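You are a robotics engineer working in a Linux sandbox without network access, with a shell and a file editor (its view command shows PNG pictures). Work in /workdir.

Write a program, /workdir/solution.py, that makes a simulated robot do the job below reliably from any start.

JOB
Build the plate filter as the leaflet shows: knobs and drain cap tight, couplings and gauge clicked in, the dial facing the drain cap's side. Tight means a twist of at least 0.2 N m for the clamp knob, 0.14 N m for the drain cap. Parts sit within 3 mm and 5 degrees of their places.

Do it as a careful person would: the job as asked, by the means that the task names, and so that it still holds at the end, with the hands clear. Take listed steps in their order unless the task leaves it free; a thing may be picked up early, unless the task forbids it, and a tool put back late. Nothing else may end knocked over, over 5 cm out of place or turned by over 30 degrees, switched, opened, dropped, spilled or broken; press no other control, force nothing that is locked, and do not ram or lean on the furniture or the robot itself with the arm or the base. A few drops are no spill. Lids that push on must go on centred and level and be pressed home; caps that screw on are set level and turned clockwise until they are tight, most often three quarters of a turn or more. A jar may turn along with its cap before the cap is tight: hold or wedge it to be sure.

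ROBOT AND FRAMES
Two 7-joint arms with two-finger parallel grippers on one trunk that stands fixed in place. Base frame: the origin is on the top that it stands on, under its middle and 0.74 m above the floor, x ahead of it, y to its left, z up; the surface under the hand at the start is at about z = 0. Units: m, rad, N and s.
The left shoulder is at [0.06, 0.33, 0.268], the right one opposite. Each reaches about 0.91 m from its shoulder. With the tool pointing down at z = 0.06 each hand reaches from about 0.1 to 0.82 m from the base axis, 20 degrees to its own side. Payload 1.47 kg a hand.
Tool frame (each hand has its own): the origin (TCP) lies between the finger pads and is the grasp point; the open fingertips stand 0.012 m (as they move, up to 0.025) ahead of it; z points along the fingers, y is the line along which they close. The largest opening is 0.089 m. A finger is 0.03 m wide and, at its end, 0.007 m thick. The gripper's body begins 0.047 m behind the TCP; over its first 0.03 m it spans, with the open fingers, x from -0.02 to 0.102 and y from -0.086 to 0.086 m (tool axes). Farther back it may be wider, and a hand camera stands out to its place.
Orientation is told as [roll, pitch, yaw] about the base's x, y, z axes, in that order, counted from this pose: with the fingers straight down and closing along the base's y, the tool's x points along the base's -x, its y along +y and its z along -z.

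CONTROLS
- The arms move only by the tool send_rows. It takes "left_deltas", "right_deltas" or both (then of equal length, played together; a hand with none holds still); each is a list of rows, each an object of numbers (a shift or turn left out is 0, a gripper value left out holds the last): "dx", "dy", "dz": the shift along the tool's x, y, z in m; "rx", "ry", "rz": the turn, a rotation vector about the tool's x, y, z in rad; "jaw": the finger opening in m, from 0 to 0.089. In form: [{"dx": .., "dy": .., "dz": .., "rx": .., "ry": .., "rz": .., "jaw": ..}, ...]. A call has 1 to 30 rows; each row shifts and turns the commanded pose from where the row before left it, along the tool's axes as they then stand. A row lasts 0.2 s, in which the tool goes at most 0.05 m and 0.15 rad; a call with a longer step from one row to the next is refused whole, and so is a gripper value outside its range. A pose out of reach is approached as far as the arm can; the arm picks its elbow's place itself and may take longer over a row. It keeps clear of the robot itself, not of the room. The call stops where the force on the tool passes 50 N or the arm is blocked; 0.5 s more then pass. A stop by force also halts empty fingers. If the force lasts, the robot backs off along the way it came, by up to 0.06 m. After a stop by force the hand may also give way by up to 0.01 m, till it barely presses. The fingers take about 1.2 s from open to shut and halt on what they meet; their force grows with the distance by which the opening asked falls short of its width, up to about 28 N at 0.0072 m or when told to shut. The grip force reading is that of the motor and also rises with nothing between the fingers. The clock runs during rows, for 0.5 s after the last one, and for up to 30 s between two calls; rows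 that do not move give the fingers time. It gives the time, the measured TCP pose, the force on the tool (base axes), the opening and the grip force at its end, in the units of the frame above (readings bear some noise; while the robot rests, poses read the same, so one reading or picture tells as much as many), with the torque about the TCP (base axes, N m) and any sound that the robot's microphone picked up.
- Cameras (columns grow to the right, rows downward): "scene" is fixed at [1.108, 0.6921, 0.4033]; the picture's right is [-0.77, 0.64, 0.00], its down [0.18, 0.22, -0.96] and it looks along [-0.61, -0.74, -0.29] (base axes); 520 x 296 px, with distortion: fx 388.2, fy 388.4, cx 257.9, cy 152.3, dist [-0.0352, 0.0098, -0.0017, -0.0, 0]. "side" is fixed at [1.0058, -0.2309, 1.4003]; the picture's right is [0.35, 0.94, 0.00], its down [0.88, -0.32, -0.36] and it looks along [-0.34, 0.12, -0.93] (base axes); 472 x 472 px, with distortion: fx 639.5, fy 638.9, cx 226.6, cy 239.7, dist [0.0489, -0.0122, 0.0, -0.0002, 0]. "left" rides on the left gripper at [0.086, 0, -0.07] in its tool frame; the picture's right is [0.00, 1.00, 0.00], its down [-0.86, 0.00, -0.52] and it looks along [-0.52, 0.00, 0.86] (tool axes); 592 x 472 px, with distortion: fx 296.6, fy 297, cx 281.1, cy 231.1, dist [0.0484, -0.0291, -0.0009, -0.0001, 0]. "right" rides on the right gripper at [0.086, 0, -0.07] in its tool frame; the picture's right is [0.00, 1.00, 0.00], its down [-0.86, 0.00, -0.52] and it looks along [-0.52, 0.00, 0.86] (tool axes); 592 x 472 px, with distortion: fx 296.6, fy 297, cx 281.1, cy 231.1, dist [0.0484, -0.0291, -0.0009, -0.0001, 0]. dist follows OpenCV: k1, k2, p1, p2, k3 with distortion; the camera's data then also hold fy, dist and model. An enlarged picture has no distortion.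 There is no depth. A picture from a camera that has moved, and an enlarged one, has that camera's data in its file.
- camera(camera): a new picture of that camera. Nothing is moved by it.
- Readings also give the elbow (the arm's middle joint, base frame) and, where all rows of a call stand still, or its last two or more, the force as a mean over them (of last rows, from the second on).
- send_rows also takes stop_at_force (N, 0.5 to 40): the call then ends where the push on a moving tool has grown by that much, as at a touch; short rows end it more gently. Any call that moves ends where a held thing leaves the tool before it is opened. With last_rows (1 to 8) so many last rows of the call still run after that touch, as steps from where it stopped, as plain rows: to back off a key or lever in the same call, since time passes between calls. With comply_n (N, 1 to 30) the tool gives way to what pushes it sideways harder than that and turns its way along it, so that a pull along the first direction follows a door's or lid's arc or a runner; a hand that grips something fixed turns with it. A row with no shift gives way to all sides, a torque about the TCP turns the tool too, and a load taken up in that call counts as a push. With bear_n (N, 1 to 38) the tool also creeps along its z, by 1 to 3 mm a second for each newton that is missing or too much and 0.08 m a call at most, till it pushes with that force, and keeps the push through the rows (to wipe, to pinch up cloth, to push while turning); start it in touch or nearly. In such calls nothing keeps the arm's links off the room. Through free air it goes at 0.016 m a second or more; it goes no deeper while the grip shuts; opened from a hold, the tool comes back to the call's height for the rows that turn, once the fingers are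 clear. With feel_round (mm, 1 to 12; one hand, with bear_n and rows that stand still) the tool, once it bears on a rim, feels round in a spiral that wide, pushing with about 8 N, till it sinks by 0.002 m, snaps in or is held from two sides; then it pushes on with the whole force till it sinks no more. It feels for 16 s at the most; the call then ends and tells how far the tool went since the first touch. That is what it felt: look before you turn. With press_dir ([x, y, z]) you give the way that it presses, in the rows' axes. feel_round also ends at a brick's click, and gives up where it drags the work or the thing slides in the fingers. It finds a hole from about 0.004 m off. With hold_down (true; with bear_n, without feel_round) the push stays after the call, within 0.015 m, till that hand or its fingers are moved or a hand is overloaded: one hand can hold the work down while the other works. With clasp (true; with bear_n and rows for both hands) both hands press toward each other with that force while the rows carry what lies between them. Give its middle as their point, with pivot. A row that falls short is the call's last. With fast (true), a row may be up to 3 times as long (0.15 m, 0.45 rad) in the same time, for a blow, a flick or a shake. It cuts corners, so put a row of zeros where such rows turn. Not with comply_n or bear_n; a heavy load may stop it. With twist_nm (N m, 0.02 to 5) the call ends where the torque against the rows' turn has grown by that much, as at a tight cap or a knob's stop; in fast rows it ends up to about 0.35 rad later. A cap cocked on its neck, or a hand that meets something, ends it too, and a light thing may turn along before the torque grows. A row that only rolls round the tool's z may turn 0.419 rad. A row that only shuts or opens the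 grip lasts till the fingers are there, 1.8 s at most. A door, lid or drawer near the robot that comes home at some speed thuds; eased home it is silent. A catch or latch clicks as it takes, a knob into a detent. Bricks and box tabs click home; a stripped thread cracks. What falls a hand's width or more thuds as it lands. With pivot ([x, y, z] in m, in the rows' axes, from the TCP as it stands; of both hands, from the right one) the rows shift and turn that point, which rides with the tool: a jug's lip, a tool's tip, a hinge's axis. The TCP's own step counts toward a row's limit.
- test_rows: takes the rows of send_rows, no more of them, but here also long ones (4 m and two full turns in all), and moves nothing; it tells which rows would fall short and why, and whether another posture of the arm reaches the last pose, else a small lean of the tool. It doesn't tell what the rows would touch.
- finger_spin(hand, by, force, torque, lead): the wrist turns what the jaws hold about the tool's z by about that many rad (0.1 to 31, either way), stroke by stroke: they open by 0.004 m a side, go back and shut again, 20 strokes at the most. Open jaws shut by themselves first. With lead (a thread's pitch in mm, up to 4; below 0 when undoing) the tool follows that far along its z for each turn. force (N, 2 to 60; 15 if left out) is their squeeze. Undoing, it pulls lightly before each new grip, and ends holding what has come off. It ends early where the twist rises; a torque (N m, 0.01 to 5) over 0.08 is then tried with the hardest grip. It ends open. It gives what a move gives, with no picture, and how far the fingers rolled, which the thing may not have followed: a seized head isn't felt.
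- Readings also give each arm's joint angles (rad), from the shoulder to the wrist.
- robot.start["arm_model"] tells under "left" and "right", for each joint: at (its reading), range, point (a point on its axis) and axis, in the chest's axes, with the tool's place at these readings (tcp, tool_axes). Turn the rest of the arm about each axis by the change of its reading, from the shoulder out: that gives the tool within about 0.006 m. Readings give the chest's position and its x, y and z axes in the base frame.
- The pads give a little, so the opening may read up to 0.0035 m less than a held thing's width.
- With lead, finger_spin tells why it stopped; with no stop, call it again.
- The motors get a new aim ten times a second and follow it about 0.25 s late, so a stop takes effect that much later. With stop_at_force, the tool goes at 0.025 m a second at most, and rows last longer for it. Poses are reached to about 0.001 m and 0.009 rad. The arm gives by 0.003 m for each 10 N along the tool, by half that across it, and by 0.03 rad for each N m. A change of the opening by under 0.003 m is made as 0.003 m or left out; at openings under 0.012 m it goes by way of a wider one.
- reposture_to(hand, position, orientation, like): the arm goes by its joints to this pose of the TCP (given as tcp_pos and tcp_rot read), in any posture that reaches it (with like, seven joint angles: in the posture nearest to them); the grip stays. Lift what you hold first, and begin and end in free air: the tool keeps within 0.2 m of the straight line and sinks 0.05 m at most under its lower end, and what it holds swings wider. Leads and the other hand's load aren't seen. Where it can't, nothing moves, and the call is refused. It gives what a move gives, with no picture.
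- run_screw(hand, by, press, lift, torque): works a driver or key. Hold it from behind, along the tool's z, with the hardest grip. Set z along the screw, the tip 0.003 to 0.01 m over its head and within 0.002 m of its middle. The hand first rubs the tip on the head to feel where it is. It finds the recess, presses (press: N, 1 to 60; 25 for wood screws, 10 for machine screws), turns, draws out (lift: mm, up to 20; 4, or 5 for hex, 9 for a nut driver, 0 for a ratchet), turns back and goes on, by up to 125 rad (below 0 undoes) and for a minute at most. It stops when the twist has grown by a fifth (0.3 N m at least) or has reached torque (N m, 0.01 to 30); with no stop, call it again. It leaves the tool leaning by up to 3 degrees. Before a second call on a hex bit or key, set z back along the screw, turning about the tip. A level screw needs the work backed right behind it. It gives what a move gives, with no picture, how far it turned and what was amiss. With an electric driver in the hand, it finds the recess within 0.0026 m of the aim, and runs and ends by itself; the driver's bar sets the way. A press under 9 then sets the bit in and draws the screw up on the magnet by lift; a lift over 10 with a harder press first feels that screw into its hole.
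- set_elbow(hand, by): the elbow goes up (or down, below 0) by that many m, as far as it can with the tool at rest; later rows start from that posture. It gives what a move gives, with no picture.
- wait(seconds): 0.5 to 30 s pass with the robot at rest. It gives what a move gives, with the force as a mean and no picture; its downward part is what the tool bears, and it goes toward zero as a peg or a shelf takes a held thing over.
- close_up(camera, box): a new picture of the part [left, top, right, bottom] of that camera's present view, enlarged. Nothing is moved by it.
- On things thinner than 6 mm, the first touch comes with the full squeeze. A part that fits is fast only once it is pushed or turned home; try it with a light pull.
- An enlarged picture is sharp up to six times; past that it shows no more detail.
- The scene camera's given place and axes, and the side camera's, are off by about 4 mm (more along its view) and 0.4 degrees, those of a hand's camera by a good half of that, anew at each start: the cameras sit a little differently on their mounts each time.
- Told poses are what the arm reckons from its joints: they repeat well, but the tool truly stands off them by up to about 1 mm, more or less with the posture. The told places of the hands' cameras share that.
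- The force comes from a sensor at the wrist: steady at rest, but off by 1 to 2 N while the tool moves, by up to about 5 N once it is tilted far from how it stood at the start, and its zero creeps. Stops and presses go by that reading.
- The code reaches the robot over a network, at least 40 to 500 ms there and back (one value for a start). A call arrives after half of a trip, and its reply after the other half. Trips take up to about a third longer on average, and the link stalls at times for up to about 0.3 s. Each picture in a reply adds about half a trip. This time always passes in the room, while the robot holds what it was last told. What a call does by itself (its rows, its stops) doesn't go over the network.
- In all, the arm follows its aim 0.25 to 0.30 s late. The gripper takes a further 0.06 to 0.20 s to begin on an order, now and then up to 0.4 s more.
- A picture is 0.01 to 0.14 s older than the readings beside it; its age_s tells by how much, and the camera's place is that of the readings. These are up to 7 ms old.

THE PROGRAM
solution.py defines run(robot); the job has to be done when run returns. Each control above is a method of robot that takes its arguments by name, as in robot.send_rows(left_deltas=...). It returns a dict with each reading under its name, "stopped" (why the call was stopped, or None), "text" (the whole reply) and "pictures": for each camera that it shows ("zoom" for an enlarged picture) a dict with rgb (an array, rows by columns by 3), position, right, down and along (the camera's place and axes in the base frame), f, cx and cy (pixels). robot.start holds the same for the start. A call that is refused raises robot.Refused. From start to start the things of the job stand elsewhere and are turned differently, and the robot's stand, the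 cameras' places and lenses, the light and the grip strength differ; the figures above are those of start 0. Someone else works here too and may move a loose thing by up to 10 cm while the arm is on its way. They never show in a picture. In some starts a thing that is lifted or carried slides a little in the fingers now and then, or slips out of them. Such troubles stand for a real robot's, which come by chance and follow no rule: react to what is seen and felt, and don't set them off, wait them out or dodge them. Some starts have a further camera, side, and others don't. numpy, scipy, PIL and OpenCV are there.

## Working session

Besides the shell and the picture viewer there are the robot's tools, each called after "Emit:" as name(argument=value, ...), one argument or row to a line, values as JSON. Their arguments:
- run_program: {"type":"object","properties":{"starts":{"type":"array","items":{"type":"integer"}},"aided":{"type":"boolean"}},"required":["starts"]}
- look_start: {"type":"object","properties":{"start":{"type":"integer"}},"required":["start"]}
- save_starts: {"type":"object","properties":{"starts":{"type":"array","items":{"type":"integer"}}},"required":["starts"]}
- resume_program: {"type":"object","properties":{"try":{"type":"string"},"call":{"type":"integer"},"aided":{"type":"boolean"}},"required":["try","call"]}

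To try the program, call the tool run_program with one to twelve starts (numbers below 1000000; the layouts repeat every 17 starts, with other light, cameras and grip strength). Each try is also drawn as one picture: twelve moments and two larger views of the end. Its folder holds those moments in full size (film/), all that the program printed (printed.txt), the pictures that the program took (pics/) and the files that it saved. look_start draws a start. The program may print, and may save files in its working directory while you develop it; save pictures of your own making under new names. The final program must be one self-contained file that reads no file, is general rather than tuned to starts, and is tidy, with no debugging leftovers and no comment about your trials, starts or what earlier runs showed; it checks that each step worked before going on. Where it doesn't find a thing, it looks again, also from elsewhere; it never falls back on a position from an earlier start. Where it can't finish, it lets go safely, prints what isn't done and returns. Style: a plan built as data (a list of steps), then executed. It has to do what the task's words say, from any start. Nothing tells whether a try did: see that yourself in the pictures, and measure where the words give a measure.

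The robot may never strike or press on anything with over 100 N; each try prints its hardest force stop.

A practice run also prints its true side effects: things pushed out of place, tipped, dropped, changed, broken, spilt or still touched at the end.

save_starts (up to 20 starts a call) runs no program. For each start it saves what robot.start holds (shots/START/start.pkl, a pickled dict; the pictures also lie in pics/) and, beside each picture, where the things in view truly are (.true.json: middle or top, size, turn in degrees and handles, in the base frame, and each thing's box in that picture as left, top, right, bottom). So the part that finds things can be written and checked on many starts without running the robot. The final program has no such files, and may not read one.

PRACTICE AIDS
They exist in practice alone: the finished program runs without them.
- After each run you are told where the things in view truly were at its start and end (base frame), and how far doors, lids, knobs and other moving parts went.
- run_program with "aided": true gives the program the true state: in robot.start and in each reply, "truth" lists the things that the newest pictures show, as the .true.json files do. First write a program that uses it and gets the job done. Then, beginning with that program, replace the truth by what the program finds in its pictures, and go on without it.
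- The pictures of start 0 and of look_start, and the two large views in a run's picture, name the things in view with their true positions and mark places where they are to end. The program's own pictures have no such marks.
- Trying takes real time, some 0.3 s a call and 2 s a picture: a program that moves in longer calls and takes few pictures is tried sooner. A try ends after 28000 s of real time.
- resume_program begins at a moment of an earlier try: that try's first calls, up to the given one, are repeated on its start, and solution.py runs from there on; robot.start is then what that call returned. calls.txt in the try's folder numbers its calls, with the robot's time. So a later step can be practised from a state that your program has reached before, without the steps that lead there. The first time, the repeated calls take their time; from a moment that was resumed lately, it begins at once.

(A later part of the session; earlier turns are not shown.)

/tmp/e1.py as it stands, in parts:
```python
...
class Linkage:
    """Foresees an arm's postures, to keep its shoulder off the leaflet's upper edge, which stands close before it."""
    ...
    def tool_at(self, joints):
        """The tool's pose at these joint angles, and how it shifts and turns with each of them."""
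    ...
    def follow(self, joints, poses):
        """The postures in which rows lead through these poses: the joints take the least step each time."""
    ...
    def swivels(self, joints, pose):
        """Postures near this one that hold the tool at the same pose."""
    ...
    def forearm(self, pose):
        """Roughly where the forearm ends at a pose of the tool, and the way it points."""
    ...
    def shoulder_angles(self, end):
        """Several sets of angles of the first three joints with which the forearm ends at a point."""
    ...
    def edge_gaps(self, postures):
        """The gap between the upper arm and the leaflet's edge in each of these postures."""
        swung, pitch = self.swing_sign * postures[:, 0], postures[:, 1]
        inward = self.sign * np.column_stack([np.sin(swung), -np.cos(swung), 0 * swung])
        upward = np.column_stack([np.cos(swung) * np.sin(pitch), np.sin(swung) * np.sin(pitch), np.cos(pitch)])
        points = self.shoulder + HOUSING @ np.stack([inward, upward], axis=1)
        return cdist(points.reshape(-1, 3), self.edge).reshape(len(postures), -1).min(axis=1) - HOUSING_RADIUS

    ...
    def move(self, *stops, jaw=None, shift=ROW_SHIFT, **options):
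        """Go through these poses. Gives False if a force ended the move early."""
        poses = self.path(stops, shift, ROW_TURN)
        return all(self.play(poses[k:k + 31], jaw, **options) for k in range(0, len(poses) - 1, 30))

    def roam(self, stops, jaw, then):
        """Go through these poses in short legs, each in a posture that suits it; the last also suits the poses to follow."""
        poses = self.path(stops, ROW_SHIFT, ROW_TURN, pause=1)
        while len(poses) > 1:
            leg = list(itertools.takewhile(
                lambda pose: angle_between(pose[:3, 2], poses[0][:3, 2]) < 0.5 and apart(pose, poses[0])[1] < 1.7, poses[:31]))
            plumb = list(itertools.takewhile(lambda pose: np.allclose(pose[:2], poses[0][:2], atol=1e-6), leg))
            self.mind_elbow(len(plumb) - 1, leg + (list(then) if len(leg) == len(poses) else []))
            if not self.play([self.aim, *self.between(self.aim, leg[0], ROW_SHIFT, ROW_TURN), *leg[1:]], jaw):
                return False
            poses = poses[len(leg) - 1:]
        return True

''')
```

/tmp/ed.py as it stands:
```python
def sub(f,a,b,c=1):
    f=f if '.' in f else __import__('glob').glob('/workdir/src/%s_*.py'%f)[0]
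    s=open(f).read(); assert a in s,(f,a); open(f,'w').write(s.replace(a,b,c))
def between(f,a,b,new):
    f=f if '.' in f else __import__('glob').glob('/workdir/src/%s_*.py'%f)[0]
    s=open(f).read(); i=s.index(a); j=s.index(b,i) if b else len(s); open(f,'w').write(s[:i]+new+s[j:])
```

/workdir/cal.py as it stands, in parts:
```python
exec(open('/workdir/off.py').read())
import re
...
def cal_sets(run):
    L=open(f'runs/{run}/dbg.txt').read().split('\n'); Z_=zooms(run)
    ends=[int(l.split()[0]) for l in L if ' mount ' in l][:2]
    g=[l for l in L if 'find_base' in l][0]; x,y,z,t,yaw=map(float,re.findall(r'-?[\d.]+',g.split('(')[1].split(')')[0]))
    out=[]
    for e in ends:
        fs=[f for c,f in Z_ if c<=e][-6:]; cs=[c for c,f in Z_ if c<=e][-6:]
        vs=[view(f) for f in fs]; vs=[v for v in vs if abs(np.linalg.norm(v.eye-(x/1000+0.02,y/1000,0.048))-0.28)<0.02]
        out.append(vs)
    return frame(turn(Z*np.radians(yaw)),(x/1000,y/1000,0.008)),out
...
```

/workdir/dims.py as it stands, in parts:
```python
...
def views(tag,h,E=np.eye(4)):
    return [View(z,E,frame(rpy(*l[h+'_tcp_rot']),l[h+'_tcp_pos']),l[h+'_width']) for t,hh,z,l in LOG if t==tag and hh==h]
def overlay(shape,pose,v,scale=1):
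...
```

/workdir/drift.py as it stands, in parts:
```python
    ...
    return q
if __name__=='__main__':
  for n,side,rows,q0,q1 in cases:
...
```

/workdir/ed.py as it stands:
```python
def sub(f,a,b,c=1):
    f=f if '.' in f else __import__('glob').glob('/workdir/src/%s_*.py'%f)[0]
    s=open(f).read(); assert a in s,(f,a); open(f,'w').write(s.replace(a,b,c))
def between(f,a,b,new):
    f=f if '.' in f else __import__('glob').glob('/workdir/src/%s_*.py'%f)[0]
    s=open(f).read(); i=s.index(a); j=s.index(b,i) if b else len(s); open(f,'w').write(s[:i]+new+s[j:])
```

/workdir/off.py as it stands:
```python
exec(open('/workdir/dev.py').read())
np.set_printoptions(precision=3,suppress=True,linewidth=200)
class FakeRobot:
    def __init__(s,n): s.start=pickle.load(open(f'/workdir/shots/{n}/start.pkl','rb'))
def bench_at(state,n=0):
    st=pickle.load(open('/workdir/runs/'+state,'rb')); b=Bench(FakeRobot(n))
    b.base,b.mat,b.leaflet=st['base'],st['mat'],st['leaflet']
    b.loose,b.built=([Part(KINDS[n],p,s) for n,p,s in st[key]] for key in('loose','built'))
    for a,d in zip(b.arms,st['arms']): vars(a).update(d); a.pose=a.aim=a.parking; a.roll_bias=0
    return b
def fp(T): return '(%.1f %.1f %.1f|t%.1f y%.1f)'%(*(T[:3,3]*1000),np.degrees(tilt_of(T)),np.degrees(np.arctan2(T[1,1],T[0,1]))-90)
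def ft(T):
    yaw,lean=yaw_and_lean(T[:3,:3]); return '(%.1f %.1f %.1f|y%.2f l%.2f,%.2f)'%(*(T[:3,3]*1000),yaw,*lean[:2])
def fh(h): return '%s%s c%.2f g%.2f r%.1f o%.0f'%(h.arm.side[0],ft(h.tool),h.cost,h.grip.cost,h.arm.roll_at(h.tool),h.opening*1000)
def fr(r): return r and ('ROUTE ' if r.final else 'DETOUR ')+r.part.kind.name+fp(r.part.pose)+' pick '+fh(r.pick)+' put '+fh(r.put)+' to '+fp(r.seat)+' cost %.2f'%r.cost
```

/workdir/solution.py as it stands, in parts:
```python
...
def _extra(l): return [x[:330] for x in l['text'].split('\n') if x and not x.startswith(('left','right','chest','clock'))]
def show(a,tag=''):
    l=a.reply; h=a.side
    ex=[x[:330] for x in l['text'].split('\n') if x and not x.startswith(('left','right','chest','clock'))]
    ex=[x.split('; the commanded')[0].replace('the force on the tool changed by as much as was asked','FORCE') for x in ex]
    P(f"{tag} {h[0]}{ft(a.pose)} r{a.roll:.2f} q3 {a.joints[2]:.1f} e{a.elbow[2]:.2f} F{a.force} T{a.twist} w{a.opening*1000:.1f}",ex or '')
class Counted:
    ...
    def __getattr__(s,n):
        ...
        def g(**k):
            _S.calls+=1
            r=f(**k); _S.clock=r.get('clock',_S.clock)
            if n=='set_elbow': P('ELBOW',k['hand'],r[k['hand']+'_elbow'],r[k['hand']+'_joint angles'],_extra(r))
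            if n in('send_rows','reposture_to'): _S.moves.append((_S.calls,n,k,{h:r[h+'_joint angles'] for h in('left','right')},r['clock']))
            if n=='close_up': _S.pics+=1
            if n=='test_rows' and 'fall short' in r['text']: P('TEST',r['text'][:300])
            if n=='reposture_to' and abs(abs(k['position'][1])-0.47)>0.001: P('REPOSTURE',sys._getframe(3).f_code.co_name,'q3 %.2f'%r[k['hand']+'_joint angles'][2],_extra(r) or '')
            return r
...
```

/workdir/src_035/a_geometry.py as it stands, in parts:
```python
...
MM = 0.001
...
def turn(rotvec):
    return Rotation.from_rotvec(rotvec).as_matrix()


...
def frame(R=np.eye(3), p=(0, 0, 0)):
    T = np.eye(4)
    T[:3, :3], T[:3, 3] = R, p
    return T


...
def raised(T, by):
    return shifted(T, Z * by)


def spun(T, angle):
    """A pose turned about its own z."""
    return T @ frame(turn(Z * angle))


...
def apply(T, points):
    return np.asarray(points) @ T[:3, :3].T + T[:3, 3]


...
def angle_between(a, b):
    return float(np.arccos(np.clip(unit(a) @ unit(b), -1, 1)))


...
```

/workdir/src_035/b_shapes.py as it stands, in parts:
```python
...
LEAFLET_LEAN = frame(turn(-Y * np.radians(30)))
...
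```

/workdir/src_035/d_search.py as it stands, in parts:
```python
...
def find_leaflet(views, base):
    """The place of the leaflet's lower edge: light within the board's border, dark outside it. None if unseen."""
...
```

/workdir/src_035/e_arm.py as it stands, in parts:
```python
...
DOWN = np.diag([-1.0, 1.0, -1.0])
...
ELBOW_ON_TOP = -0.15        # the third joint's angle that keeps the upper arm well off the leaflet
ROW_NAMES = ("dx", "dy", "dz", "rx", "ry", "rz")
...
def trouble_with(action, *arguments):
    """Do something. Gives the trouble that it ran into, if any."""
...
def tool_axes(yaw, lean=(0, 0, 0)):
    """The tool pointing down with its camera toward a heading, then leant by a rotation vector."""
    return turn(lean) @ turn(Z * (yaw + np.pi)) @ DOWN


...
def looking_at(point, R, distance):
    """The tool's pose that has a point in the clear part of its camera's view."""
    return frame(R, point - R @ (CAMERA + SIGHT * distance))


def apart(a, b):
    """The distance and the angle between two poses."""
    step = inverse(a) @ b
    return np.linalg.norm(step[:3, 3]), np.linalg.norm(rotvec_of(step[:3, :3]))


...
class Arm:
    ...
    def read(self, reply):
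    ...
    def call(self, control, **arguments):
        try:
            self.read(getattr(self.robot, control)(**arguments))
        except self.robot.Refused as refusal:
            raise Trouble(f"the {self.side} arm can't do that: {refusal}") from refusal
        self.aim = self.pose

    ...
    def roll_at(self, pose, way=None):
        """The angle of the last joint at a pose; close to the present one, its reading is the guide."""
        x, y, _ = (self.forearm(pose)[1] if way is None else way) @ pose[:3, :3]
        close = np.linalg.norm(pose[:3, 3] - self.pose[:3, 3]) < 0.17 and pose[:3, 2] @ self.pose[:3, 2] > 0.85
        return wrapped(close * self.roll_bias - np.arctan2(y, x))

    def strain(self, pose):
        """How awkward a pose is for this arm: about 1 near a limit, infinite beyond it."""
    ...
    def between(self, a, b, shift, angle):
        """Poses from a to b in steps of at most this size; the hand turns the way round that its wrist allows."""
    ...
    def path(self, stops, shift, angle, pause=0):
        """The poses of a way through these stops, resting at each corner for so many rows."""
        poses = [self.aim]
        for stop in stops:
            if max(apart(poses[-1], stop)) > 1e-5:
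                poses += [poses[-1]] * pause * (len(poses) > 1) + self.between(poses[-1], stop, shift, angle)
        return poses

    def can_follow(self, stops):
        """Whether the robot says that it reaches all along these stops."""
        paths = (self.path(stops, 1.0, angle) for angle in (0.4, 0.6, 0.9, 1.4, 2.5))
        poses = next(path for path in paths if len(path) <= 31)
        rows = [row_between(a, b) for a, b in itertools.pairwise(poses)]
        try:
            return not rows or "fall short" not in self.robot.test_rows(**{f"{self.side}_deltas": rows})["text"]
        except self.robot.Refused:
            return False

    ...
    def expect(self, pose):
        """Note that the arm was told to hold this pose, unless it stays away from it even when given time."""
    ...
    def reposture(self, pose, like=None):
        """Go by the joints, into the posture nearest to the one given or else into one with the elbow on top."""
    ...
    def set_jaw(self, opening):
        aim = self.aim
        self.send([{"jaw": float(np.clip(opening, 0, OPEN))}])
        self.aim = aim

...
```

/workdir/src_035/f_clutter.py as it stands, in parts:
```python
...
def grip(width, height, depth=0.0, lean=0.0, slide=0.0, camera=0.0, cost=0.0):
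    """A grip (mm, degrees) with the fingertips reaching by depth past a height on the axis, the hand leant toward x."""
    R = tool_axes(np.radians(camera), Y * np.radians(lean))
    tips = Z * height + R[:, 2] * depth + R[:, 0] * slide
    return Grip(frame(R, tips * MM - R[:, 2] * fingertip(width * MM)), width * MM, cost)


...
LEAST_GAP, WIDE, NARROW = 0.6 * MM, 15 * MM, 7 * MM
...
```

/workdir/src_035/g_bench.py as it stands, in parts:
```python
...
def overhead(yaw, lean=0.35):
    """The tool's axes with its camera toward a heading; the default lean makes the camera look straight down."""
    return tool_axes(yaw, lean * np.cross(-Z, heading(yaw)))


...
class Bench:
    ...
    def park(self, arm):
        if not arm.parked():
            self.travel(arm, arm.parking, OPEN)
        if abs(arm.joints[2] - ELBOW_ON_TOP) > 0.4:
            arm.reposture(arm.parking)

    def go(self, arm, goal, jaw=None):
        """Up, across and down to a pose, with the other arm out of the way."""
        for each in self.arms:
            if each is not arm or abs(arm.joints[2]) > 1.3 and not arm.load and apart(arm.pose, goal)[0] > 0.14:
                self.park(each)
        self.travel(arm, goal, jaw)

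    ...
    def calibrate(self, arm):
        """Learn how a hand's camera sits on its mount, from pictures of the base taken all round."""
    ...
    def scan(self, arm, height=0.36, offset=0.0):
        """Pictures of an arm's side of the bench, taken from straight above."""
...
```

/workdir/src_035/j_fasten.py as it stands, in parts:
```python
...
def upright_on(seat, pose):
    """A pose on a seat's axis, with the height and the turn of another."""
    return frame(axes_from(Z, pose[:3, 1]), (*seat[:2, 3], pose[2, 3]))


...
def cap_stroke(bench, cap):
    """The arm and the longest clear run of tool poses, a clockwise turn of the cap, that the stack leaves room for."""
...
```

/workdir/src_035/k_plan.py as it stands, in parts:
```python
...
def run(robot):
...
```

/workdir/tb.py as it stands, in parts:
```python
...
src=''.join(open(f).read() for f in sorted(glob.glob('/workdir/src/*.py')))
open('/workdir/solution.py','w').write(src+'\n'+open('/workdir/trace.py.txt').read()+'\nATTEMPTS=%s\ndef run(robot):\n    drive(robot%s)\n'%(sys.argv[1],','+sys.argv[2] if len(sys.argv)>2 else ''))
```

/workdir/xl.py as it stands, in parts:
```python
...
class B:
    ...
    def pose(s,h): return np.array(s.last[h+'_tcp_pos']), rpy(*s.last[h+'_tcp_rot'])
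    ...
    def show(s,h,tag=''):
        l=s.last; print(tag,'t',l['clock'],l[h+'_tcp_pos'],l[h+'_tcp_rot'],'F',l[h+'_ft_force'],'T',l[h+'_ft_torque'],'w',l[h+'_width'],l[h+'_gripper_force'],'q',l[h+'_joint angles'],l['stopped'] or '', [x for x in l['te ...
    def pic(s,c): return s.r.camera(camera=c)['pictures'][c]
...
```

```bash
cd /workdir && python - <<'E'
s=open('/tmp/e1.py').read()
i=s.index("    def roam(self, stops"); 
s=s[:i]+'''    def roam(self, stops, jaw, then):
        """Go through these poses in short legs, each in a posture that suits it; the last also suits the poses to follow."""
        poses = self.path(stops, ROW_SHIFT, ROW_TURN, pause=1)
        while len(poses) > 1:
            leg = list(itertools.takewhile(
                lambda pose: angle_between(pose[:3, 2], poses[0][:3, 2]) < 0.5 and apart(pose, poses[0])[1] < 1.7, poses[:31]))
            poses = poses[len(leg) - 1:]
            if self.swivel_for(leg[::-2][::-1] + list(then if len(poses) == 1 else ())):
                plumb = list(itertools.takewhile(lambda pose: np.allclose(pose[:2], leg[0][:2]), leg[:-1]))
                leg = leg[len(plumb) - 1:]
                self.move(leg[0])
            if not self.play(leg, jaw):
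                return False
        return True

\'\'\')
between('e','    def reposture(','    def set_jaw(',\'\'\'    def reposture(self, pose, like=None):
        """Go by the joints, into the posture nearest to the one given or else into an easy one."""
        if like is None:
            choices = self.shoulder_angles(self.forearm(pose)[0])
            like = (*choices[np.argmin(self.unease(choices))], 1.9, 0, 1.3, self.roll_sign * self.roll_at(pose))
        self.call("reposture_to", hand=self.side, position=pose[:3, 3].tolist(), like=[float(q) for q in like],
                  orientation=Rotation.from_matrix(pose[:3, :3] @ DOWN).as_euler("xyz").tolist())
        self.expect(pose)

    def swivel_for(self, poses):
        """If rows through these poses would make the posture uneasy, go up and swivel the elbow. Gives whether it did."""
        def cost(posture):
            unease = self.unease(self.follow(posture, poses))
            return unease.max() + unease[-1]
        as_it_is = cost(self.joints)
        lifts = (raised(self.aim, max(height - self.aim[2, 3], 0)) for height in (0.26, 0.22, 0.18))
        high = next((pose for pose in lifts if as_it_is > 0.8 and self.strain(pose) < 3), None)
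        if high is None:
            return False
        lifted = self.follow(self.joints, [self.aim, *self.between(self.aim, high, 0.06, 1)])[-1]
        least, best = min(((cost(q) + 0.5 * self.unease([q, (q + lifted) / 2]).max() + 0.1 * np.linalg.norm(q - lifted), q)
                           for q in self.swivels(lifted, high)), key=lambda choice: choice[0])
        if least > as_it_is - 0.4:
            return False
        self.move(high)
        trouble_with(self.reposture, high, best)
        return True

\'\'\')
sub('e','ROW_NAMES = ("dx", "dy", "dz", "rx", "ry", "rz")','ROW_NAMES, ROW_SHIFT, ROW_TURN = ("dx", "dy", "dz", "rx", "ry", "rz"), 0.045, 0.135')
sub('g',\'\'\'        if abs(arm.joints[2] - ELBOW_ON_TOP) > 0.4:
            arm.reposture(arm.parking)
\'\'\','')
between('g','    def go(self','        clutter, opening = self',\'\'\'    def go(self, arm, goal, jaw=None, then=()):
        """Up, across and down to a pose, ready for the poses to follow, with the other arm out of the way."""
        for each in self.arms:
            if each is not arm:
                self.park(each)
        self.travel(arm, goal, jaw, then)

    def travel(self, arm, goal, jaw, then=()):
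\'\'\')
sub('g','if arm.move(a, b, goal, jaw=jaw, pause=1, roaming=True) and','if arm.roam([a, b, goal], jaw, then) and')
sub('g',\'\'\'        other.move(other.parking)
\'\'\',\'\'\'        other.roam([other.parking])
\'\'\')
sub('g','arm.move(looking_at(np.array([x, y, 0]), overhead(yaw), 0.41))','arm.roam([looking_at(np.array([x, y, 0]), overhead(yaw), 0.41)])')
sub('e','def roam(self, stops, jaw, then):','def roam(self, stops, jaw=None, then=()):')
sub('g',\'\'\'        self.leaflet = find_leaflet(views, self.mat)
\'\'\',\'\'\'        self.leaflet = find_leaflet(views, self.mat)
        for arm in self.arms if self.leaflet is not None else ():
            arm.edge = apply(self.leaflet @ LEAFLET_LEAN, LEAFLET_EDGE)
\'\'\')
sub('b','LEAFLET_LEAN = frame(turn(-Y * np.radians(30)))','LEAFLET_LEAN, LEAFLET_EDGE = frame(turn(-Y * np.radians(30))), np.array([(0, y, 297) for y in range(-210, 211, 14)]) * MM')
sub('i','    bench.go(arm, raised(tool, above), opening)\\n    arm.settle','    bench.go(arm, raised(tool, above), opening, [tool])\\n    arm.settle')
sub('i',\'\'\'    bench.go(arm, raised(spun(route.seat, route.put.spin) @ route.put.grip.tool, above))
\'\'\',\'\'\'    tool = spun(route.seat, route.put.spin) @ route.put.grip.tool
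    bench.go(arm, raised(tool, above), then=[tool])
\'\'\')
sub('j','bench.go(arm, raised(run[0], 0.03), width + WIDE)','bench.go(arm, raised(run[0], 0.03), width + WIDE, run[::3])')
'''
open('/tmp/e1.py','w').write(s)
E
python /tmp/e1.py && grep -n "pause\|angle=\|straighten\|ELBOW_ON" src/*.py; sed -n '/def leaflet_shape/,/^$/p' src/b_shapes.py; cat dev.py | head -30
```

```text
src/e_arm.py:221:    def path(self, stops, shift, angle, pause=0):
src/e_arm.py:226:                poses += [poses[-1]] * pause * (len(poses) > 1) + self.between(poses[-1], stop, shift, angle)
src/e_arm.py:252:        poses = self.path(stops, ROW_SHIFT, ROW_TURN, pause=1)
def leaflet_shape():
    """The leaflet's board, upright on the middle of its lower edge, facing x."""
    s = Shape(150)
    for h in range(0, 297, 27):
        s.prism(rectangle(-12, 0, -210, 210, per_side=24), h, h + 27)
    s.prisms = [s.prisms[0][:2] + (0, 297 * MM)]
    return s

import pickle,sys,time,glob,os
for f in sorted(glob.glob('/workdir/src/*.py')): exec(compile(open(f).read(),f,'exec'))
from xl import rpy
from PIL import Image
from tt import truth
TN={'feed plate':'feed plate','drain plate':'drain plate','coarse pad':'coarse pad','fine pad':'fine pad','filter head':'head','clamp knob':'knob','drain cap':'drain cap','inlet coupling':'red coupling','outlet coupling':'blue coupling'}
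def draw(v,things,scale=1):
    im=cv2.resize(v.rgb,None,fx=scale,fy=scale).copy()
    for shape,pose in things:
        m=EdgeMatch(shape,pose,v,0.001)
        if m.count:
            px,_=v.project(apply(pose,m.points)); vote=m.pull(pose,0.0003)[2]
            for p,w in zip(px,vote): cv2.circle(im,tuple(int(round(x)) for x in (p+0.5)*scale-0.5),1,(0,255,255) if w>0.4 else (255,0,255),-1)
    return im
def sheet(ims,out,cols=3,scale=1):
    h=max(i.shape[0] for i in ims);w=max(i.shape[1] for i in ims)
    W=Image.new('RGB',(w*cols,h*((len(ims)+cols-1)//cols)))
    for k,i in enumerate(ims): W.paste(Image.fromarray(i),((k%cols)*w,(k//cols)*h))
    W.resize((int(W.size[0]*scale),int(W.size[1]*scale)),Image.LANCZOS).save(out)
def compare(parts,T,verbose=True):
    used=set();bad=[];out=[]
    for t in T:
        c=[p for p in parts if p.kind.name==TN[t['name']]]
        cen=lambda p: apply(p.pose,(p.kind.shape.skin.min(0)+p.kind.shape.skin.max(0))/2)
        p=min(c,key=lambda p:np.linalg.norm(cen(p)-t['centre']),default=None)
        if p is None or np.linalg.norm(cen(p)-t['centre'])>0.012: bad.append(('MISS',t['name'],t['centre'])); continue
        used.add(id(p)); tilt=np.degrees(np.arccos(np.clip(p.pose[2,2],-1,1)))
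        e=np.linalg.norm(cen(p)-t['centre'])*1000
        out.append('%s %.2f e%.0f t%+.0f'%(p.kind.name[:6],p.score,e,tilt-t['tilt']))
    for p in parts:
```

```bash
cd /workdir && cat > kin.py <<'E'
exec(open('/workdir/off.py').read())
import re
from scipy.optimize import least_squares
class Kin:
    class Refused(Exception): pass
    def __init__(s,n):
        s.start=pickle.load(open(f'/workdir/shots/{n}/start.pkl','rb')); s.L={h:Linkage(s.start,h) for h in('left','right')}
        s.q={h:np.array(s.start[h+'_joint angles']) for h in s.L}; s.T={h:s.L[h].tool_at(s.q[h])[0] for h in s.L}; s.log=[]; s.rep=0; s.dev=0; s.calls=0; s.tag=''
        s.start.update(s.reply())
    def reply(s):
        r=dict(stopped=None,text='')
        for h in s.L:
            T=s.L[h].tool_at(s.q[h])[0]
            r.update({h+'_tcp_pos':T[:3,3],h+'_tcp_rot':Rotation.from_matrix(T[:3,:3]@DOWN).as_euler('xyz'),h+'_ft_force':np.zeros(3),h+'_ft_torque':np.zeros(3),h+'_width':0.05,h+'_joint angles':s.q[h],h+'_elbow':np.zeros(3)})
        return r
    def note(s,h,qs):
        for q in qs: s.log.append((s.L[h].edge_gaps(q[None])[0],h,q,s.tag))
    def go(s,k):
        (key,rows),=[(a,b) for a,b in k.items() if a.endswith('deltas')]; h=key[:-7]; T=s.T[h]; P=[]
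        for r in rows:
            v=[r.get(n,0) for n in ROW_NAMES]; T=T@frame(turn(v[3:]),v[:3]); P.append(T)
        return h,P
    def send_rows(s,**k):
        s.calls+=1; h,P=s.go(k); qs=s.L[h].follow(s.q[h],P+P[-1:]); s.q[h]=qs[-1]; s.T[h]=P[-1]; s.note(h,qs); return s.reply()
    def wait(s,**k): return s.reply()
    def test_rows(s,**k):
        h,P=s.go(k); L=s.L[h]; qs=np.array(L.follow(s.q[h],[p for p in P for _ in range(2)])); lo,hi=L.model['range'].T
        ok=np.all((qs>lo)&(qs<hi)) and apart(L.tool_at(qs[-1])[0],P[-1])[0]<0.003
        return dict(text='' if ok else 'fall short')
    def reposture_to(s,hand,position,orientation,like):
        L=s.L[hand]; T=frame(Rotation.from_euler('xyz',orientation).as_matrix()@DOWN,position); q=L.follow(np.array(like),[T]*8)[-1]
        qs=[s.q[hand]+(q-s.q[hand])*t for t in np.linspace(0,1,9)]; s.note(hand,qs); s.rep+=1
        if apart(T,s.T[hand])[0]<0.01: s.dev=max(s.dev,max(apart(L.tool_at(x)[0],T)[0] for x in qs))
        else: s.far=getattr(s,'far',0)+1
        s.q[hand]=q; s.T[hand]=T; return s.reply()
def one(run):
    n=int(run.split('start')[1]); st=pickle.load(open(f'runs/{run}/step01.pkl','rb')); R=Kin(n); b=Bench(R)
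    for L in R.L.values(): L.edge=apply(st['leaflet']@LEAFLET_LEAN,LEAFLET_EDGE)
    b.base=b.mat=st['base']; R.tag='survey'; out=[]
    Arm.panorama=lambda s:[]; Arm.look=lambda s,*a:type('V',(),{})()
    arm,other=b.arms
    for each in b.arms: each.move(raised(each.aim, max(0.33 - each.aim[2, 3], 0)))
    other.roam([other.parking]); arm.roam([looking_at(np.array([.53,.03,0]), overhead(0), 0.41)])
    for a in b.arms:
        try: b.calibrate(a)
        except Trouble as t: out.append(str(t))
        except AttributeError: pass
        b.scan(a)
    b.leaflet=st['leaflet']; g0=min(x[0] for x in R.log); r0=R.rep; R.log=[]
    for a in b.arms: a.edge=R.L['left'].edge
    t0=time.process_time(); inf=0
    for line in open(f'runs/{run}/dbg.txt'):
        if 'ROUTE' in line or 'DETOUR' in line:
            for m in re.finditer(r' ([lr])\((\S+) (\S+) (\S+)\|y(\S+) l(\S+),(\S+)\) c',line):
                v=list(map(float,m.groups()[1:])); T=frame(tool_axes(v[3],(v[4],v[5],0)),np.array(v[:3])*MM); a=b.arms[m[1]=='r']; R.tag=m[0]
                u=a.unease(a.shoulder_angles(a.forearm(T)[0])).min()
                if u>0.5: out.append('%s unease %.1f gap %.0f'%(m[0],u,1000*a.edge_gaps(a.shoulder_angles(a.forearm(T)[0])).max()))
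                if u>4: continue
                try: b.go(a,raised(T,.035),None,[T]); a.move(T); a.move(raised(T,.035))
                except Trouble as t: out.append(m[0]+str(t)+str(a.joints))
    w=min(R.log,key=lambda x:x[0]); Q=np.array([x[2] for x in R.log])
    return '%s survey gap %.0f rep %d | gap %.0f %s %s %s rep %d far %d dev %.0f calls %d hang %.2f q3 %.2f..%.2f cpu %.0f\n   '%(run,g0*1000,r0,w[0]*1000,w[1],w[2][:3],w[3],R.rep-r0,getattr(R,'far',0),R.dev*1000,R.calls,np.abs(np.sin(Q[:,1])*np.sin(Q[:,2])).max(),Q[:,2].min(),Q[:,2].max(),time.process_time()-t0)+'\n   '.join(dict.fromkeys(out))
if __name__=='__main__':
    from multiprocessing import Pool
    for r in Pool(6).imap(one,[os.path.basename(p) for p in sorted(glob.glob('runs/034_start*')) if os.path.isdir(p)]): print(r.rstrip())
E
nproc; OMP_NUM_THREADS=1 timeout 550 python kin.py
```

```text
2
034_start1 survey gap 45 rep 8 | gap 22 right [-0.163 -0.592 -0.214]  l(451.0 318.5 43.8|y0.777 l-0.335,0.343) c rep 11 far 0 dev 15 calls 362 hang 0.45 q3 -1.11..0.27 cpu 9
034_start10 survey gap 54 rep 8 | gap 20 right [-0.569 -0.588  0.246]  l(434.4 71.4 46.6|y0.412 l0.014,-0.005) c rep 13 far 1 dev 14 calls 357 hang 0.42 q3 -1.03..0.65 cpu 10
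034_start11 survey gap 50 rep 8 | gap 10 right [ 0.431  1.013 -0.183]  r(646.8 -92.7 39.3|y-0.241 l0.062,0.271) c rep 15 far 3 dev 9 calls 267 hang 0.42 q3 -0.67..0.29 cpu 7
    r(665.7 -28.8 47.0|y0.635 l0.022,0.013) c unease 0.6 gap 17
    r(665.3 -29.0 48.5|y0.638 l-0.000,-0.000) c unease 0.5 gap 18
    r(645.7 -91.8 39.4|y-0.247 l0.056,0.240) c unease 1.3 gap 14
    r(569.6 -165.3 64.2|y1.741 l1.290,0.222) c unease 0.6 gap 19
    r(646.8 -92.7 39.3|y-0.241 l0.062,0.271) c unease 2.3 gap 9
034_start12 survey gap 42 rep 15 | gap 10 left [ 0.139  0.905 -0.429]  l(569.9 202.3 64.2|y-1.743 l-1.290,0.224) c rep 27 far 0 dev 13 calls 345 hang 0.43 q3 -1.00..0.51 cpu 9
    l(643.5 429.2 43.6|y-1.621 l-0.023,-0.050) c unease 1.0 gap 20
    l(644.4 429.7 40.2|y0.000 l0.000,0.000) c unease 1.2 gap 18
    l(680.5 189.2 49.1|y0.214 l-0.001,-0.009) c unease 0.5 gap 21
    l(680.4 190.7 48.3|y0.212 l0.000,0.000) c unease 0.6 gap 21
    l(638.8 156.5 40.5|y0.039 l-0.009,0.250) c unease 1.2 gap 14
    l(569.9 202.3 64.2|y-1.743 l-1.290,0.224) c unease 2.6 gap 10
    l(639.3 153.7 39.3|y0.051 l-0.014,0.291) c unease 1.7 gap 12
034_start13 survey gap 39 rep 8 | gap 11 left [ 0.364  0.863 -0.218]  l(568.8 4.2 61.6|y-1.746 l-1.289,0.228) c rep 15 far 2 dev 16 calls 331 hang 0.41 q3 -1.04..0.64 cpu 9
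    l(627.5 -13.2 38.8|y0.167 l-0.037,0.238) c unease 8.0 gap -5
    l(568.5 2.2 64.2|y-1.746 l-1.289,0.228) c unease 1.9 gap 12
    l(626.4 -8.8 40.6|y0.260 l-0.067,0.270) c unease 8.1 gap -5
    l(621.8 -1.2 42.2|y0.208 l-0.396,0.191) c unease 1.4 gap 14
    l(568.8 4.2 61.6|y-1.746 l-1.289,0.228) c unease 2.0 gap 11
034_start14 survey gap 46 rep 7 | gap 20 right [-0.302  0.668  0.308]  r(567.3 -161.7 70.3|y1.717 l1.036,0.153) c rep 9 far 1 dev 12 calls 305 hang 0.36 q3 -0.88..0.84 cpu 8
034_start2 survey gap 30 rep 5 | gap 13 right [ 0.373  0.756 -0.266]  r(524.3 -60.2 69.7|y2.083 l0.913,0.513) c rep 21 far 1 dev 11 calls 312 hang 0.45 q3 -1.31..0.40 cpu 8
    l(594.6 328.2 41.5|y-1.129 l0.012,-0.045) c unease 0.6 gap 25
    l(595.4 328.2 41.6|y-1.309 l0.000,0.000) c unease 0.7 gap 23
    r(524.3 -60.2 69.7|y2.083 l0.913,0.513) c unease 1.2 gap 15
    r(382.5 133.4 38.3|y1.731 l-0.535,-0.066) c unease 0.6 gap 18
034_start3 survey gap 49 rep 7 | gap 11 right [ 0.275  0.847 -0.248]  r(571.2 -63.5 64.2|y1.743 l1.290,0.224) c rep 16 far 1 dev 14 calls 329 hang 0.44 q3 -0.81..0.57 cpu 9
    r(571.2 -63.5 64.2|y1.743 l1.290,0.224) c unease 1.8 gap 13
    r(571.3 -64.3 61.3|y1.743 l1.290,0.224) c unease 1.9 gap 13
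034_start5 survey gap 40 rep 6 | gap 15 right [ 0.067  0.849 -0.233]  r(570.2 -163.7 64.2|y1.744 l1.289,0.226) c rep 11 far 0 dev 21 calls 286 hang 0.47 q3 -0.70..1.68 cpu 7
    r(622.9 -17.6 41.5|y0.188 l-0.023,0.139) c unease 1.2 gap 15
    r(570.2 -163.7 64.2|y1.744 l1.289,0.226) c unease 1.1 gap 15
    r(625.3 -20.5 39.4|y0.158 l-0.041,0.275) c unease 8.4 gap -6
034_start6 survey gap 43 rep 8 | gap 32 right [ 0.029  0.624 -0.2  ]  r(635.3 -414.6 38.7|y1.571 l-0.000,-0.000) c rep 11 far 1 dev 8 calls 331 hang 0.39 q3 -0.86..0.84 cpu 9
034_start7 survey gap 42 rep 8 | gap 24 right [0.349 0.784 0.32 ]  r(639.1 23.1 39.2|y3.016 l-0.071,-0.539) c rep 13 far 0 dev 21 calls 327 hang 0.45 q3 -0.94..0.51 cpu 8
034_start9 survey gap 40 rep 8 | gap 14 right [ 0.702  0.964 -0.262]  r(709.9 1.8 33.4|y2.997 l-0.059,-0.384) c rep 17 far 1 dev 18 calls 319 hang 0.45 q3 -1.11..0.70 cpu 8
    r(665.8 -71.1 49.8|y-0.177 l0.006,0.005) c unease 0.6 gap 17
    r(664.5 -70.2 48.9|y-0.192 l0.000,0.000) c unease 0.6 gap 18
    r(709.9 1.8 33.4|y2.997 l-0.059,-0.384) c unease 1.5 gap 13
    r(705.4 2.6 34.1|y3.008 l-0.071,-0.509) c unease 0.8 gap 19
```

```bash
cd /workdir && python - <<'E'
from ed import *
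sub('/workdir/off.py',"    return b\ndef fp","    for a in b.arms: a.edge=apply(b.leaflet@LEAFLET_LEAN,LEAFLET_EDGE)\n    return b\ndef fp")
sub('/workdir/trace.py.txt',"    for a,d in zip(b.arms,st['arms']): vars(a).update(d)\n","    for a,d in zip(b.arms,st['arms']): vars(a).update(d); a.edge=apply(b.leaflet@LEAFLET_LEAN,LEAFLET_EDGE)\n")
sub('/workdir/trace.py.txt',"if n=='reposture_to' and abs(abs(k['position'][1])-0.47)>0.001: P('REPOSTURE',sys._getframe(3).f_code.co_name,'q3 %.2f'%r[k['hand']+'_joint angles'][2],_extra(r) or '')","if n=='reposture_to': P('REPOSTURE',sys._getframe(4).f_code.co_name,k['hand'][0],np.round(r[k['hand']+'_joint angles'],2).tolist(),'off like %.2f'%np.abs(np.array(k['like'])-r[k['hand']+'_joint angles']).max(),_extra(r) or '')")
sub('/workdir/trace.py.txt',"q3 {a.joints[2]:.1f} e{a.elbow[2]:.2f}","q3 {a.joints[2]:.1f} g{a.edge_gaps(a.joints[None])[0]*1000:.0f}")
E
cat > /tmp/c.py <<'E'
exec(open('/workdir/off.py').read())
for n in (1,2,3,5,6,7,9,10,11,12,13,14):
    b=bench_at(f'034_start{n}/step16.pkl',n); cap=[p for p in b.built if p.kind.family=='cap'][0]; cap.pose=upright_on(cap.pose,cap.pose)
    t=time.time()
    try:
        arm,run=cap_stroke(b,cap); print(n,arm.side,len(run),ft(run[0]),ft(run[-1]),'strain %.2f'%max(map(arm.strain,run)),'gap',min(arm.edge_gaps(arm.shoulder_angles(arm.forearm(T)[0])).max() for T in run).round(3),round(time.time()-t,1))
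    except Trouble as e: print(n,e)
E
python /tmp/c.py; for n in 1 2 3 5 6 7 9 10 11 12 13 14; do echo "== $n"; awk '/=== STEP/{st=$6} /feel_round/{print st, prev; print st, $0} {prev=$0}' runs/034_start$n/dbg.txt | grep -v "^1[2356] " | sed -E 's/\{[^}]*\}//; s/ q3 \S+ e\S+//; s/ T\S+ w/ w/' | cut -c1-250; done
```

```text
1 right 14 (569.9 -27.7 65.7|y0.60 l-0.12,0.17) (569.6 -34.1 65.7|y-0.70 l0.14,0.16) strain 0.16 gap 0.043 0.7
2 left 13 (519.6 21.3 64.2|y0.59 l-0.12,0.17) (519.6 15.4 64.2|y-0.61 l0.12,0.17) strain 0.12 gap 0.032 0.8
3 left 14 (571.6 22.3 63.5|y0.60 l-0.12,0.17) (571.3 16.0 63.5|y-0.70 l0.14,0.16) strain 0.21 gap 0.072 0.7
5 right 13 (570.7 -77.6 64.2|y0.60 l-0.12,0.17) (570.7 -83.5 64.2|y-0.60 l0.12,0.17) strain 0.12 gap 0.033 0.7
6 right 13 (569.4 -77.3 64.7|y0.59 l-0.12,0.17) (569.4 -83.2 64.7|y-0.61 l0.12,0.17) strain 0.12 gap 0.036 0.7
7 right 14 (569.2 -76.9 63.8|y0.68 l-0.13,0.16) (569.4 -83.2 63.8|y-0.62 l0.12,0.17) strain 0.12 gap 0.034 0.7
9 right 13 (570.4 -78.8 63.7|y0.60 l-0.12,0.17) (570.4 -84.7 63.7|y-0.60 l0.12,0.17) strain 0.12 gap 0.031 0.7
10 right 13 (570.4 -76.7 63.9|y0.60 l-0.12,0.17) (570.4 -82.6 63.9|y-0.60 l0.12,0.17) strain 0.12 gap 0.045 0.7
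11 right 13 (570.2 -76.5 64.1|y0.60 l-0.12,0.17) (570.2 -82.4 64.1|y-0.60 l0.12,0.17) strain 0.12 gap 0.04 0.7
12 left 15 (570.1 123.3 64.2|y0.69 l-0.13,0.16) (570.0 116.5 64.2|y-0.71 l0.14,0.16) strain 0.12 gap 0.036 0.7
13 right 13 (568.1 -77.6 65.0|y0.60 l-0.12,0.17) (568.1 -83.5 65.0|y-0.60 l0.12,0.17) strain 0.12 gap 0.077 0.7
14 right 13 (568.7 -77.4 65.0|y0.61 l-0.12,0.17) (568.8 -83.3 65.0|y-0.59 l0.12,0.17) strain 0.12 gap 0.039 0.7
== 1
17  882  1600 2016 send8  r(568.6 -111.1 76.5|y1.746 l1.027,0.168) r-2.42 F[-0.1 -0.2  1.7] w19.7 ['stopped in row 6 (right hand): FORCE']
17  883  1613 2056 send1  r(569.8 -110.5 69.1|y1.754 l1.042,0.188) r-2.43 F[-0.1 -0.3  1.6] w19.9 ['the right tool went since the first touch: [0.001, 0.0006, -0.0062]', 'stopped in row 1 (right hand): it sank and bears again, or is held from two sid
19  941  1699 2182 send8  r(577.3 12.1 69.4|y2.093 l0.875,0.509) r-2.26 F[ 0.8  0.2 -1.4] w19.7 ['stops so far: 1, the hardest at 50 N', 'stopped in row 6 (right hand): FORCE']
19  942  1715 2227 send1  r(578.6 9.8 61.9|y2.115 l0.910,0.536) r-2.28 F[-0.1 -0.3 -0.1] w19.7 ['the right tool went since the first touch: [0.0009, -0.0022, -0.0062]', 'stops so far: 1, the hardest at 50 N', 'stopped in row 1 (right hand): it sank a
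== 2
17  836  1218 1706 send8  r(526.1 -59.8 74.4|y2.097 l0.910,0.528) r-2.49 F[-0.1 -0.5  0.3] w19.5 ['stopped in row 6 (right hand): FORCE']
17  837  1230 1739 send1  r(525.3 -59.3 69.1|y2.151 l0.907,0.568) r-2.52 F[-0.5 -1.   0.7] w19.5 ['the right tool went since the first touch: [-0.0008, 0.0007, -0.0047]', 'stopped in row 1 (right hand): it sank and bears again, or is held from two si
19  895  1303 1834 send8  l(518.8 100.2 75.6|y-1.752 l-1.041,0.197) r2.48 F[-0.2 -2.2  1.3] w19.5 ['stops so far: 1, the hardest at 50 N', 'stopped in row 5 (left hand): FORCE']
19  896  1312 1856 send1  l(519.2 101.0 68.5|y-1.789 l-1.071,0.222) r2.52 F[ 0.7 -2.9  1.9] w19.5 ['the left tool went since the first touch: [0.0, 0.0006, -0.0048]', 'stops so far: 1, the hardest at 50 N', 'stopped in row 1 (left hand): it sank and 
== 3
17  847  1365 1781 send8  r(569.6 -65.0 66.0|y1.756 l1.277,0.234) r-2.52 F[ 1.   1.  -4.1] w19.6 ['stopped in row 6 (right hand): FORCE']
17  848  1383 1837 send1  r(571.4 -66.7 60.4|y1.798 l1.297,0.307) r-2.50 F[3.9 5.9 2.8] w19.6 ['the right tool went since the first touch: [0.0016, -0.0015, -0.0042]']
19  911  1479 1954 send8  l(570.4 104.2 67.6|y-1.732 l-1.024,0.186) r2.41 F[0.3 0.9 1.1] w19.6 ['stopped in row 6 (left hand): FORCE']
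19  912  1495 2008 send1  l(571.8 104.5 60.7|y-1.760 l-1.045,0.238) r2.41 F[0.2 0.3 1.9] w19.6 ['the left tool went since the first touch: [0.0013, 0.0005, -0.0054]', 'stopped in row 1 (left hand): it sank and bears again, or is held from two sides']
== 5
17  885  1237 1697 send8  r(569.3 -162.2 68.0|y1.747 l1.288,0.224) r-2.46 F[-0.1  0.  -0.9] w20.0 ['stopped in row 6 (right hand): FORCE']
17  886  1254 1749 send1  r(568.9 -165.2 64.3|y1.737 l1.304,0.197) r-2.48 F[ 1.  -1.2  7.4] w20.0 ['the right tool went since the first touch: [-0.0004, -0.0028, -0.0028]', 'the right upper arm leant on something, up to 8 N']
19  948  1328 1840 send8  l(569.7 3.6 74.8|y-1.741 l-1.031,0.175) r2.37 F[-0.7  0.9  1.1] w20.0 ['stopped in row 6 (left hand): FORCE']
19  949  1338 1866 send1  l(569.3 3.6 68.1|y-1.791 l-1.045,0.203) r2.42 F[-0.1  0.6  1.8] w20.0 ['the left tool went since the first touch: [-0.0004, -0.0001, -0.0049]', 'stopped in row 1 (left hand): it sank and bears again, or is held from two side
== 6
17  898  1270 1765 send8  l(576.3 -122.4 69.4|y-2.113 l-0.882,0.528) r2.03 F[-0.9 -0.2 -0.5] w19.5 ['stopped in row 6 (left hand): FORCE']
17  899  1275 1778 send1  l(577.1 -121.9 63.4|y-2.155 l-0.890,0.574) r2.04 F[-1.3  0.  -0.2] w19.5 ['the left tool went since the first touch: [0.0007, 0.0005, -0.0051]', 'stopped in row 1 (left hand): it sank and bears again, or is held from two sid
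19  957  1344 1863 send8  l(568.5 2.0 74.6|y-1.764 l-1.022,0.204) r2.36 F[-0.8 -1.1  0.1] w20.1 ['stopped in row 5 (left hand): FORCE']
19  958  1358 1900 send1  l(568.5 2.9 68.3|y-1.801 l-1.060,0.227) r2.42 F[-0.3 -0.9  0.8] w20.1 ['the left tool went since the first touch: [-0.0002, 0.001, -0.0053]', 'stopped in row 1 (left hand): it sank and bears again, or is held from two sides'
== 7
17  859  1248 1669 send8  r(568.7 -162.9 71.0|y1.748 l1.004,0.174) r-2.43 F[ 0.7 -1.1 -0.8] w19.8 ['stopped in row 6 (right hand): FORCE']
17  860  1257 1691 send1  r(568.8 -163.4 63.7|y1.778 l1.046,0.202) r-2.47 F[ 0.5 -1.4  0.7] w19.8 ['the right tool went since the first touch: [-0.0002, -0.0006, -0.0051]', 'stopped in row 1 (right hand): it sank and bears again, or is held from two 
19  910  1322 1781 send8  r(554.5 1.6 71.3|y-1.050 l-0.900,-0.503) r2.28 F[ 1.4 -0.2 -1. ] w19.8 ['stopped in row 7 (right hand): FORCE']
19  911  1334 1814 send1  r(556.5 2.1 65.0|y-1.099 l-0.950,-0.453) r2.25 F[ 0.1 -1.4  1. ] w20.1 ['the right tool went since the first touch: [0.0022, 0.0003, -0.0038]', 'stopped in row 1 (right hand): it sank and bears again, or is held from two sid
== 9
17  806  1329 1737 send8  l(577.7 -124.1 70.0|y-2.109 l-1.025,0.616) r2.11 F[0.5 0.4 0.5] w19.7 ['stopped in row 7 (left hand): FORCE']
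17  807  1337 1764 send1  l(577.9 -123.1 64.6|y-2.151 l-1.038,0.644) r2.13 F[0.5 1.  0.9] w19.7 ['the left tool went since the first touch: [0.0001, 0.0007, -0.0045]', 'stopped in row 1 (left hand): it sank and bears again, or is held from two sides'
19  867  1424 1872 send8  r(555.5 0.3 71.2|y-1.057 l-0.779,-0.441) r2.14 F[ 2.7  0.  -1.6] w19.7 ['stopped in row 6 (right hand): FORCE']
19  868  1436 1904 send1  r(554.2 0.7 65.6|y-1.070 l-0.794,-0.474) r2.18 F[ 2.7  0.7 -1.1] w19.7 ['the right tool went since the first touch: [-0.0014, 0.0, -0.0048]', 'stopped in row 1 (right hand): it sank and bears again, or is held from two sides
== 10
17  959  1633 2037 send8  r(570.5 -163.2 74.9|y1.752 l1.020,0.188) r-2.48 F[ 0.3 -0.4 -1. ] w20.0 ['stopped in row 6 (right hand): FORCE']
17  960  1646 2078 send1  r(567.8 -165.6 67.8|y1.708 l1.030,0.127) r-2.50 F[ 0.6 -0.9 -0.9] w20.0 ['the right tool went since the first touch: [-0.0027, -0.0025, -0.006]', 'stopped in row 1 (right hand): it sank and bears again, or is held from two s
19 1018  1732 2195 send8  r(556.9 -0.0 73.2|y-1.050 l-0.892,-0.511) r2.27 F[ 1.2 -0.6 -2.3] w20.0 ['stopped in row 6 (right hand): FORCE']
19 1019  1742 2228 send1  r(557.1 0.9 67.5|y-1.061 l-0.930,-0.506) r2.26 F[ 2.1  0.2 -1.9] w20.0 ['the right tool went since the first touch: [0.0001, 0.0007, -0.005]', 'stopped in row 1 (right hand): it sank and bears again, or is held from two side
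21 1076  1834 2336 send8  r(481.1 -69.1 191.6|y2.569 l-0.574,-1.061) r-0.66 F[ 0.8  0.4 -2.1] w39.7 ['stopped in row 6 (right hand): FORCE']
21 1077  1852 2385 send1  r(483.2 -68.6 180.2|y2.524 l-0.620,-1.043) r-0.63 F[ 0.4 -0.1  4.2] w39.7 ['the right tool went since the first touch: [0.0021, 0.0004, -0.0011]']
== 11
17  809  1141 1597 send8  r(569.9 -164.2 70.9|y1.759 l1.286,0.224) r-2.48 F[-0.5  0.4  0.6] w19.6 ['stopped in row 6 (right hand): FORCE']
17  810  1158 1646 send1  r(569.1 -163.6 66.1|y1.780 l1.292,0.254) r-2.48 F[ 3.7 -4.7  8.6] w19.6 ['the right tool went since the first touch: [-0.0008, 0.0006, -0.0024]']
== 12
17  829  1391 1869 send8  r(569.5 36.4 72.1|y1.739 l1.020,0.177) r-2.31 F[ 1.3  1.4 -2.7] w19.6 ['stopped in row 5 (right hand): FORCE']
17  830  1405 1905 send1  r(571.0 36.1 63.9|y1.756 l1.048,0.220) r-2.31 F[ 0.1  1.3 -0.7] w19.6 ['the right tool went since the first touch: [0.0011, -0.0002, -0.0061]', 'stopped in row 1 (right hand): it sank and bears again, or is held from two sid
19  884  1484 2009 send8  l(569.3 204.5 68.5|y-1.752 l-1.271,0.232) r2.48 F[0.2 0.5 0.8] w20.1 ['stopped in row 6 (left hand): FORCE']
19  885  1493 2044 send1  l(569.5 205.2 64.5|y-1.815 l-1.281,0.286) r2.50 F[0.2 0.8 0.8] w20.1 ['the left tool went since the first touch: [-0.0002, 0.0007, -0.0026]', 'stopped in row 1 (left hand): it sank and bears again, or is held from two sides'
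== 13
17  826  1214 1678 send8  r(568.7 -165.1 66.7|y1.743 l1.304,0.223) r-2.57 F[-0.9  2.1 -2.8] w19.6 ['stopped in row 6 (right hand): FORCE']
17  827  1231 1737 send1  r(568.0 -169.6 62.8|y1.732 l1.317,0.200) r-2.59 F[-0.8  1.2  5.1] w19.2 ['the right tool went since the first touch: [-0.0008, -0.0046, -0.0036]']
19  891  1316 1842 send8  l(569.5 6.7 66.1|y-1.746 l-1.289,0.238) r2.46 F[ 0.5  0.7 -0.2] w19.2 ['hardest press of base, trunk or arm so far: 54 N', 'stops so far: 1', 'stopped in row 6 (left hand): FORCE']
19  892  1324 1864 send1  l(569.7 7.7 61.0|y-1.777 l-1.309,0.264) r2.48 F[-0.2  1.7  0.9] w19.2 ['the left tool went since the first touch: [0.0001, 0.0009, -0.0045]', 'hardest press of base, trunk or arm so far: 54 N', 'stops so far: 1', 'stopped in
== 14
17 1012  1447 1976 send8  r(568.7 -161.3 76.0|y1.734 l1.010,0.150) r-2.48 F[ 1.3 -0.1 -1.1] w20.1 ['stopped in row 6 (right hand): FORCE']
17 1013  1458 2009 send1  r(569.9 -161.4 69.9|y1.704 l1.043,0.155) r-2.48 F[ 0.9 -0.8 -0.4] w20.1 ['the right tool went since the first touch: [0.0009, 0.0, -0.0051]', 'stopped in row 1 (right hand): it sank and bears again, or is held from two sides
19 1076  1539 2109 send8  l(572.6 2.9 77.9|y-1.764 l-1.021,0.207) r2.30 F[-0.2  0.4  1.2] w19.5 ['stopped in row 6 (left hand): FORCE']
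19 1077  1544 2122 send1  l(571.2 3.7 70.2|y-1.787 l-1.047,0.244) r2.33 F[ 0.2 -0.3  2.4] w19.5 ['the left tool went since the first touch: [-0.0016, 0.0011, -0.0077]', 'stopped in row 1 (left hand): it sank and bears again, or is held from two sides
```

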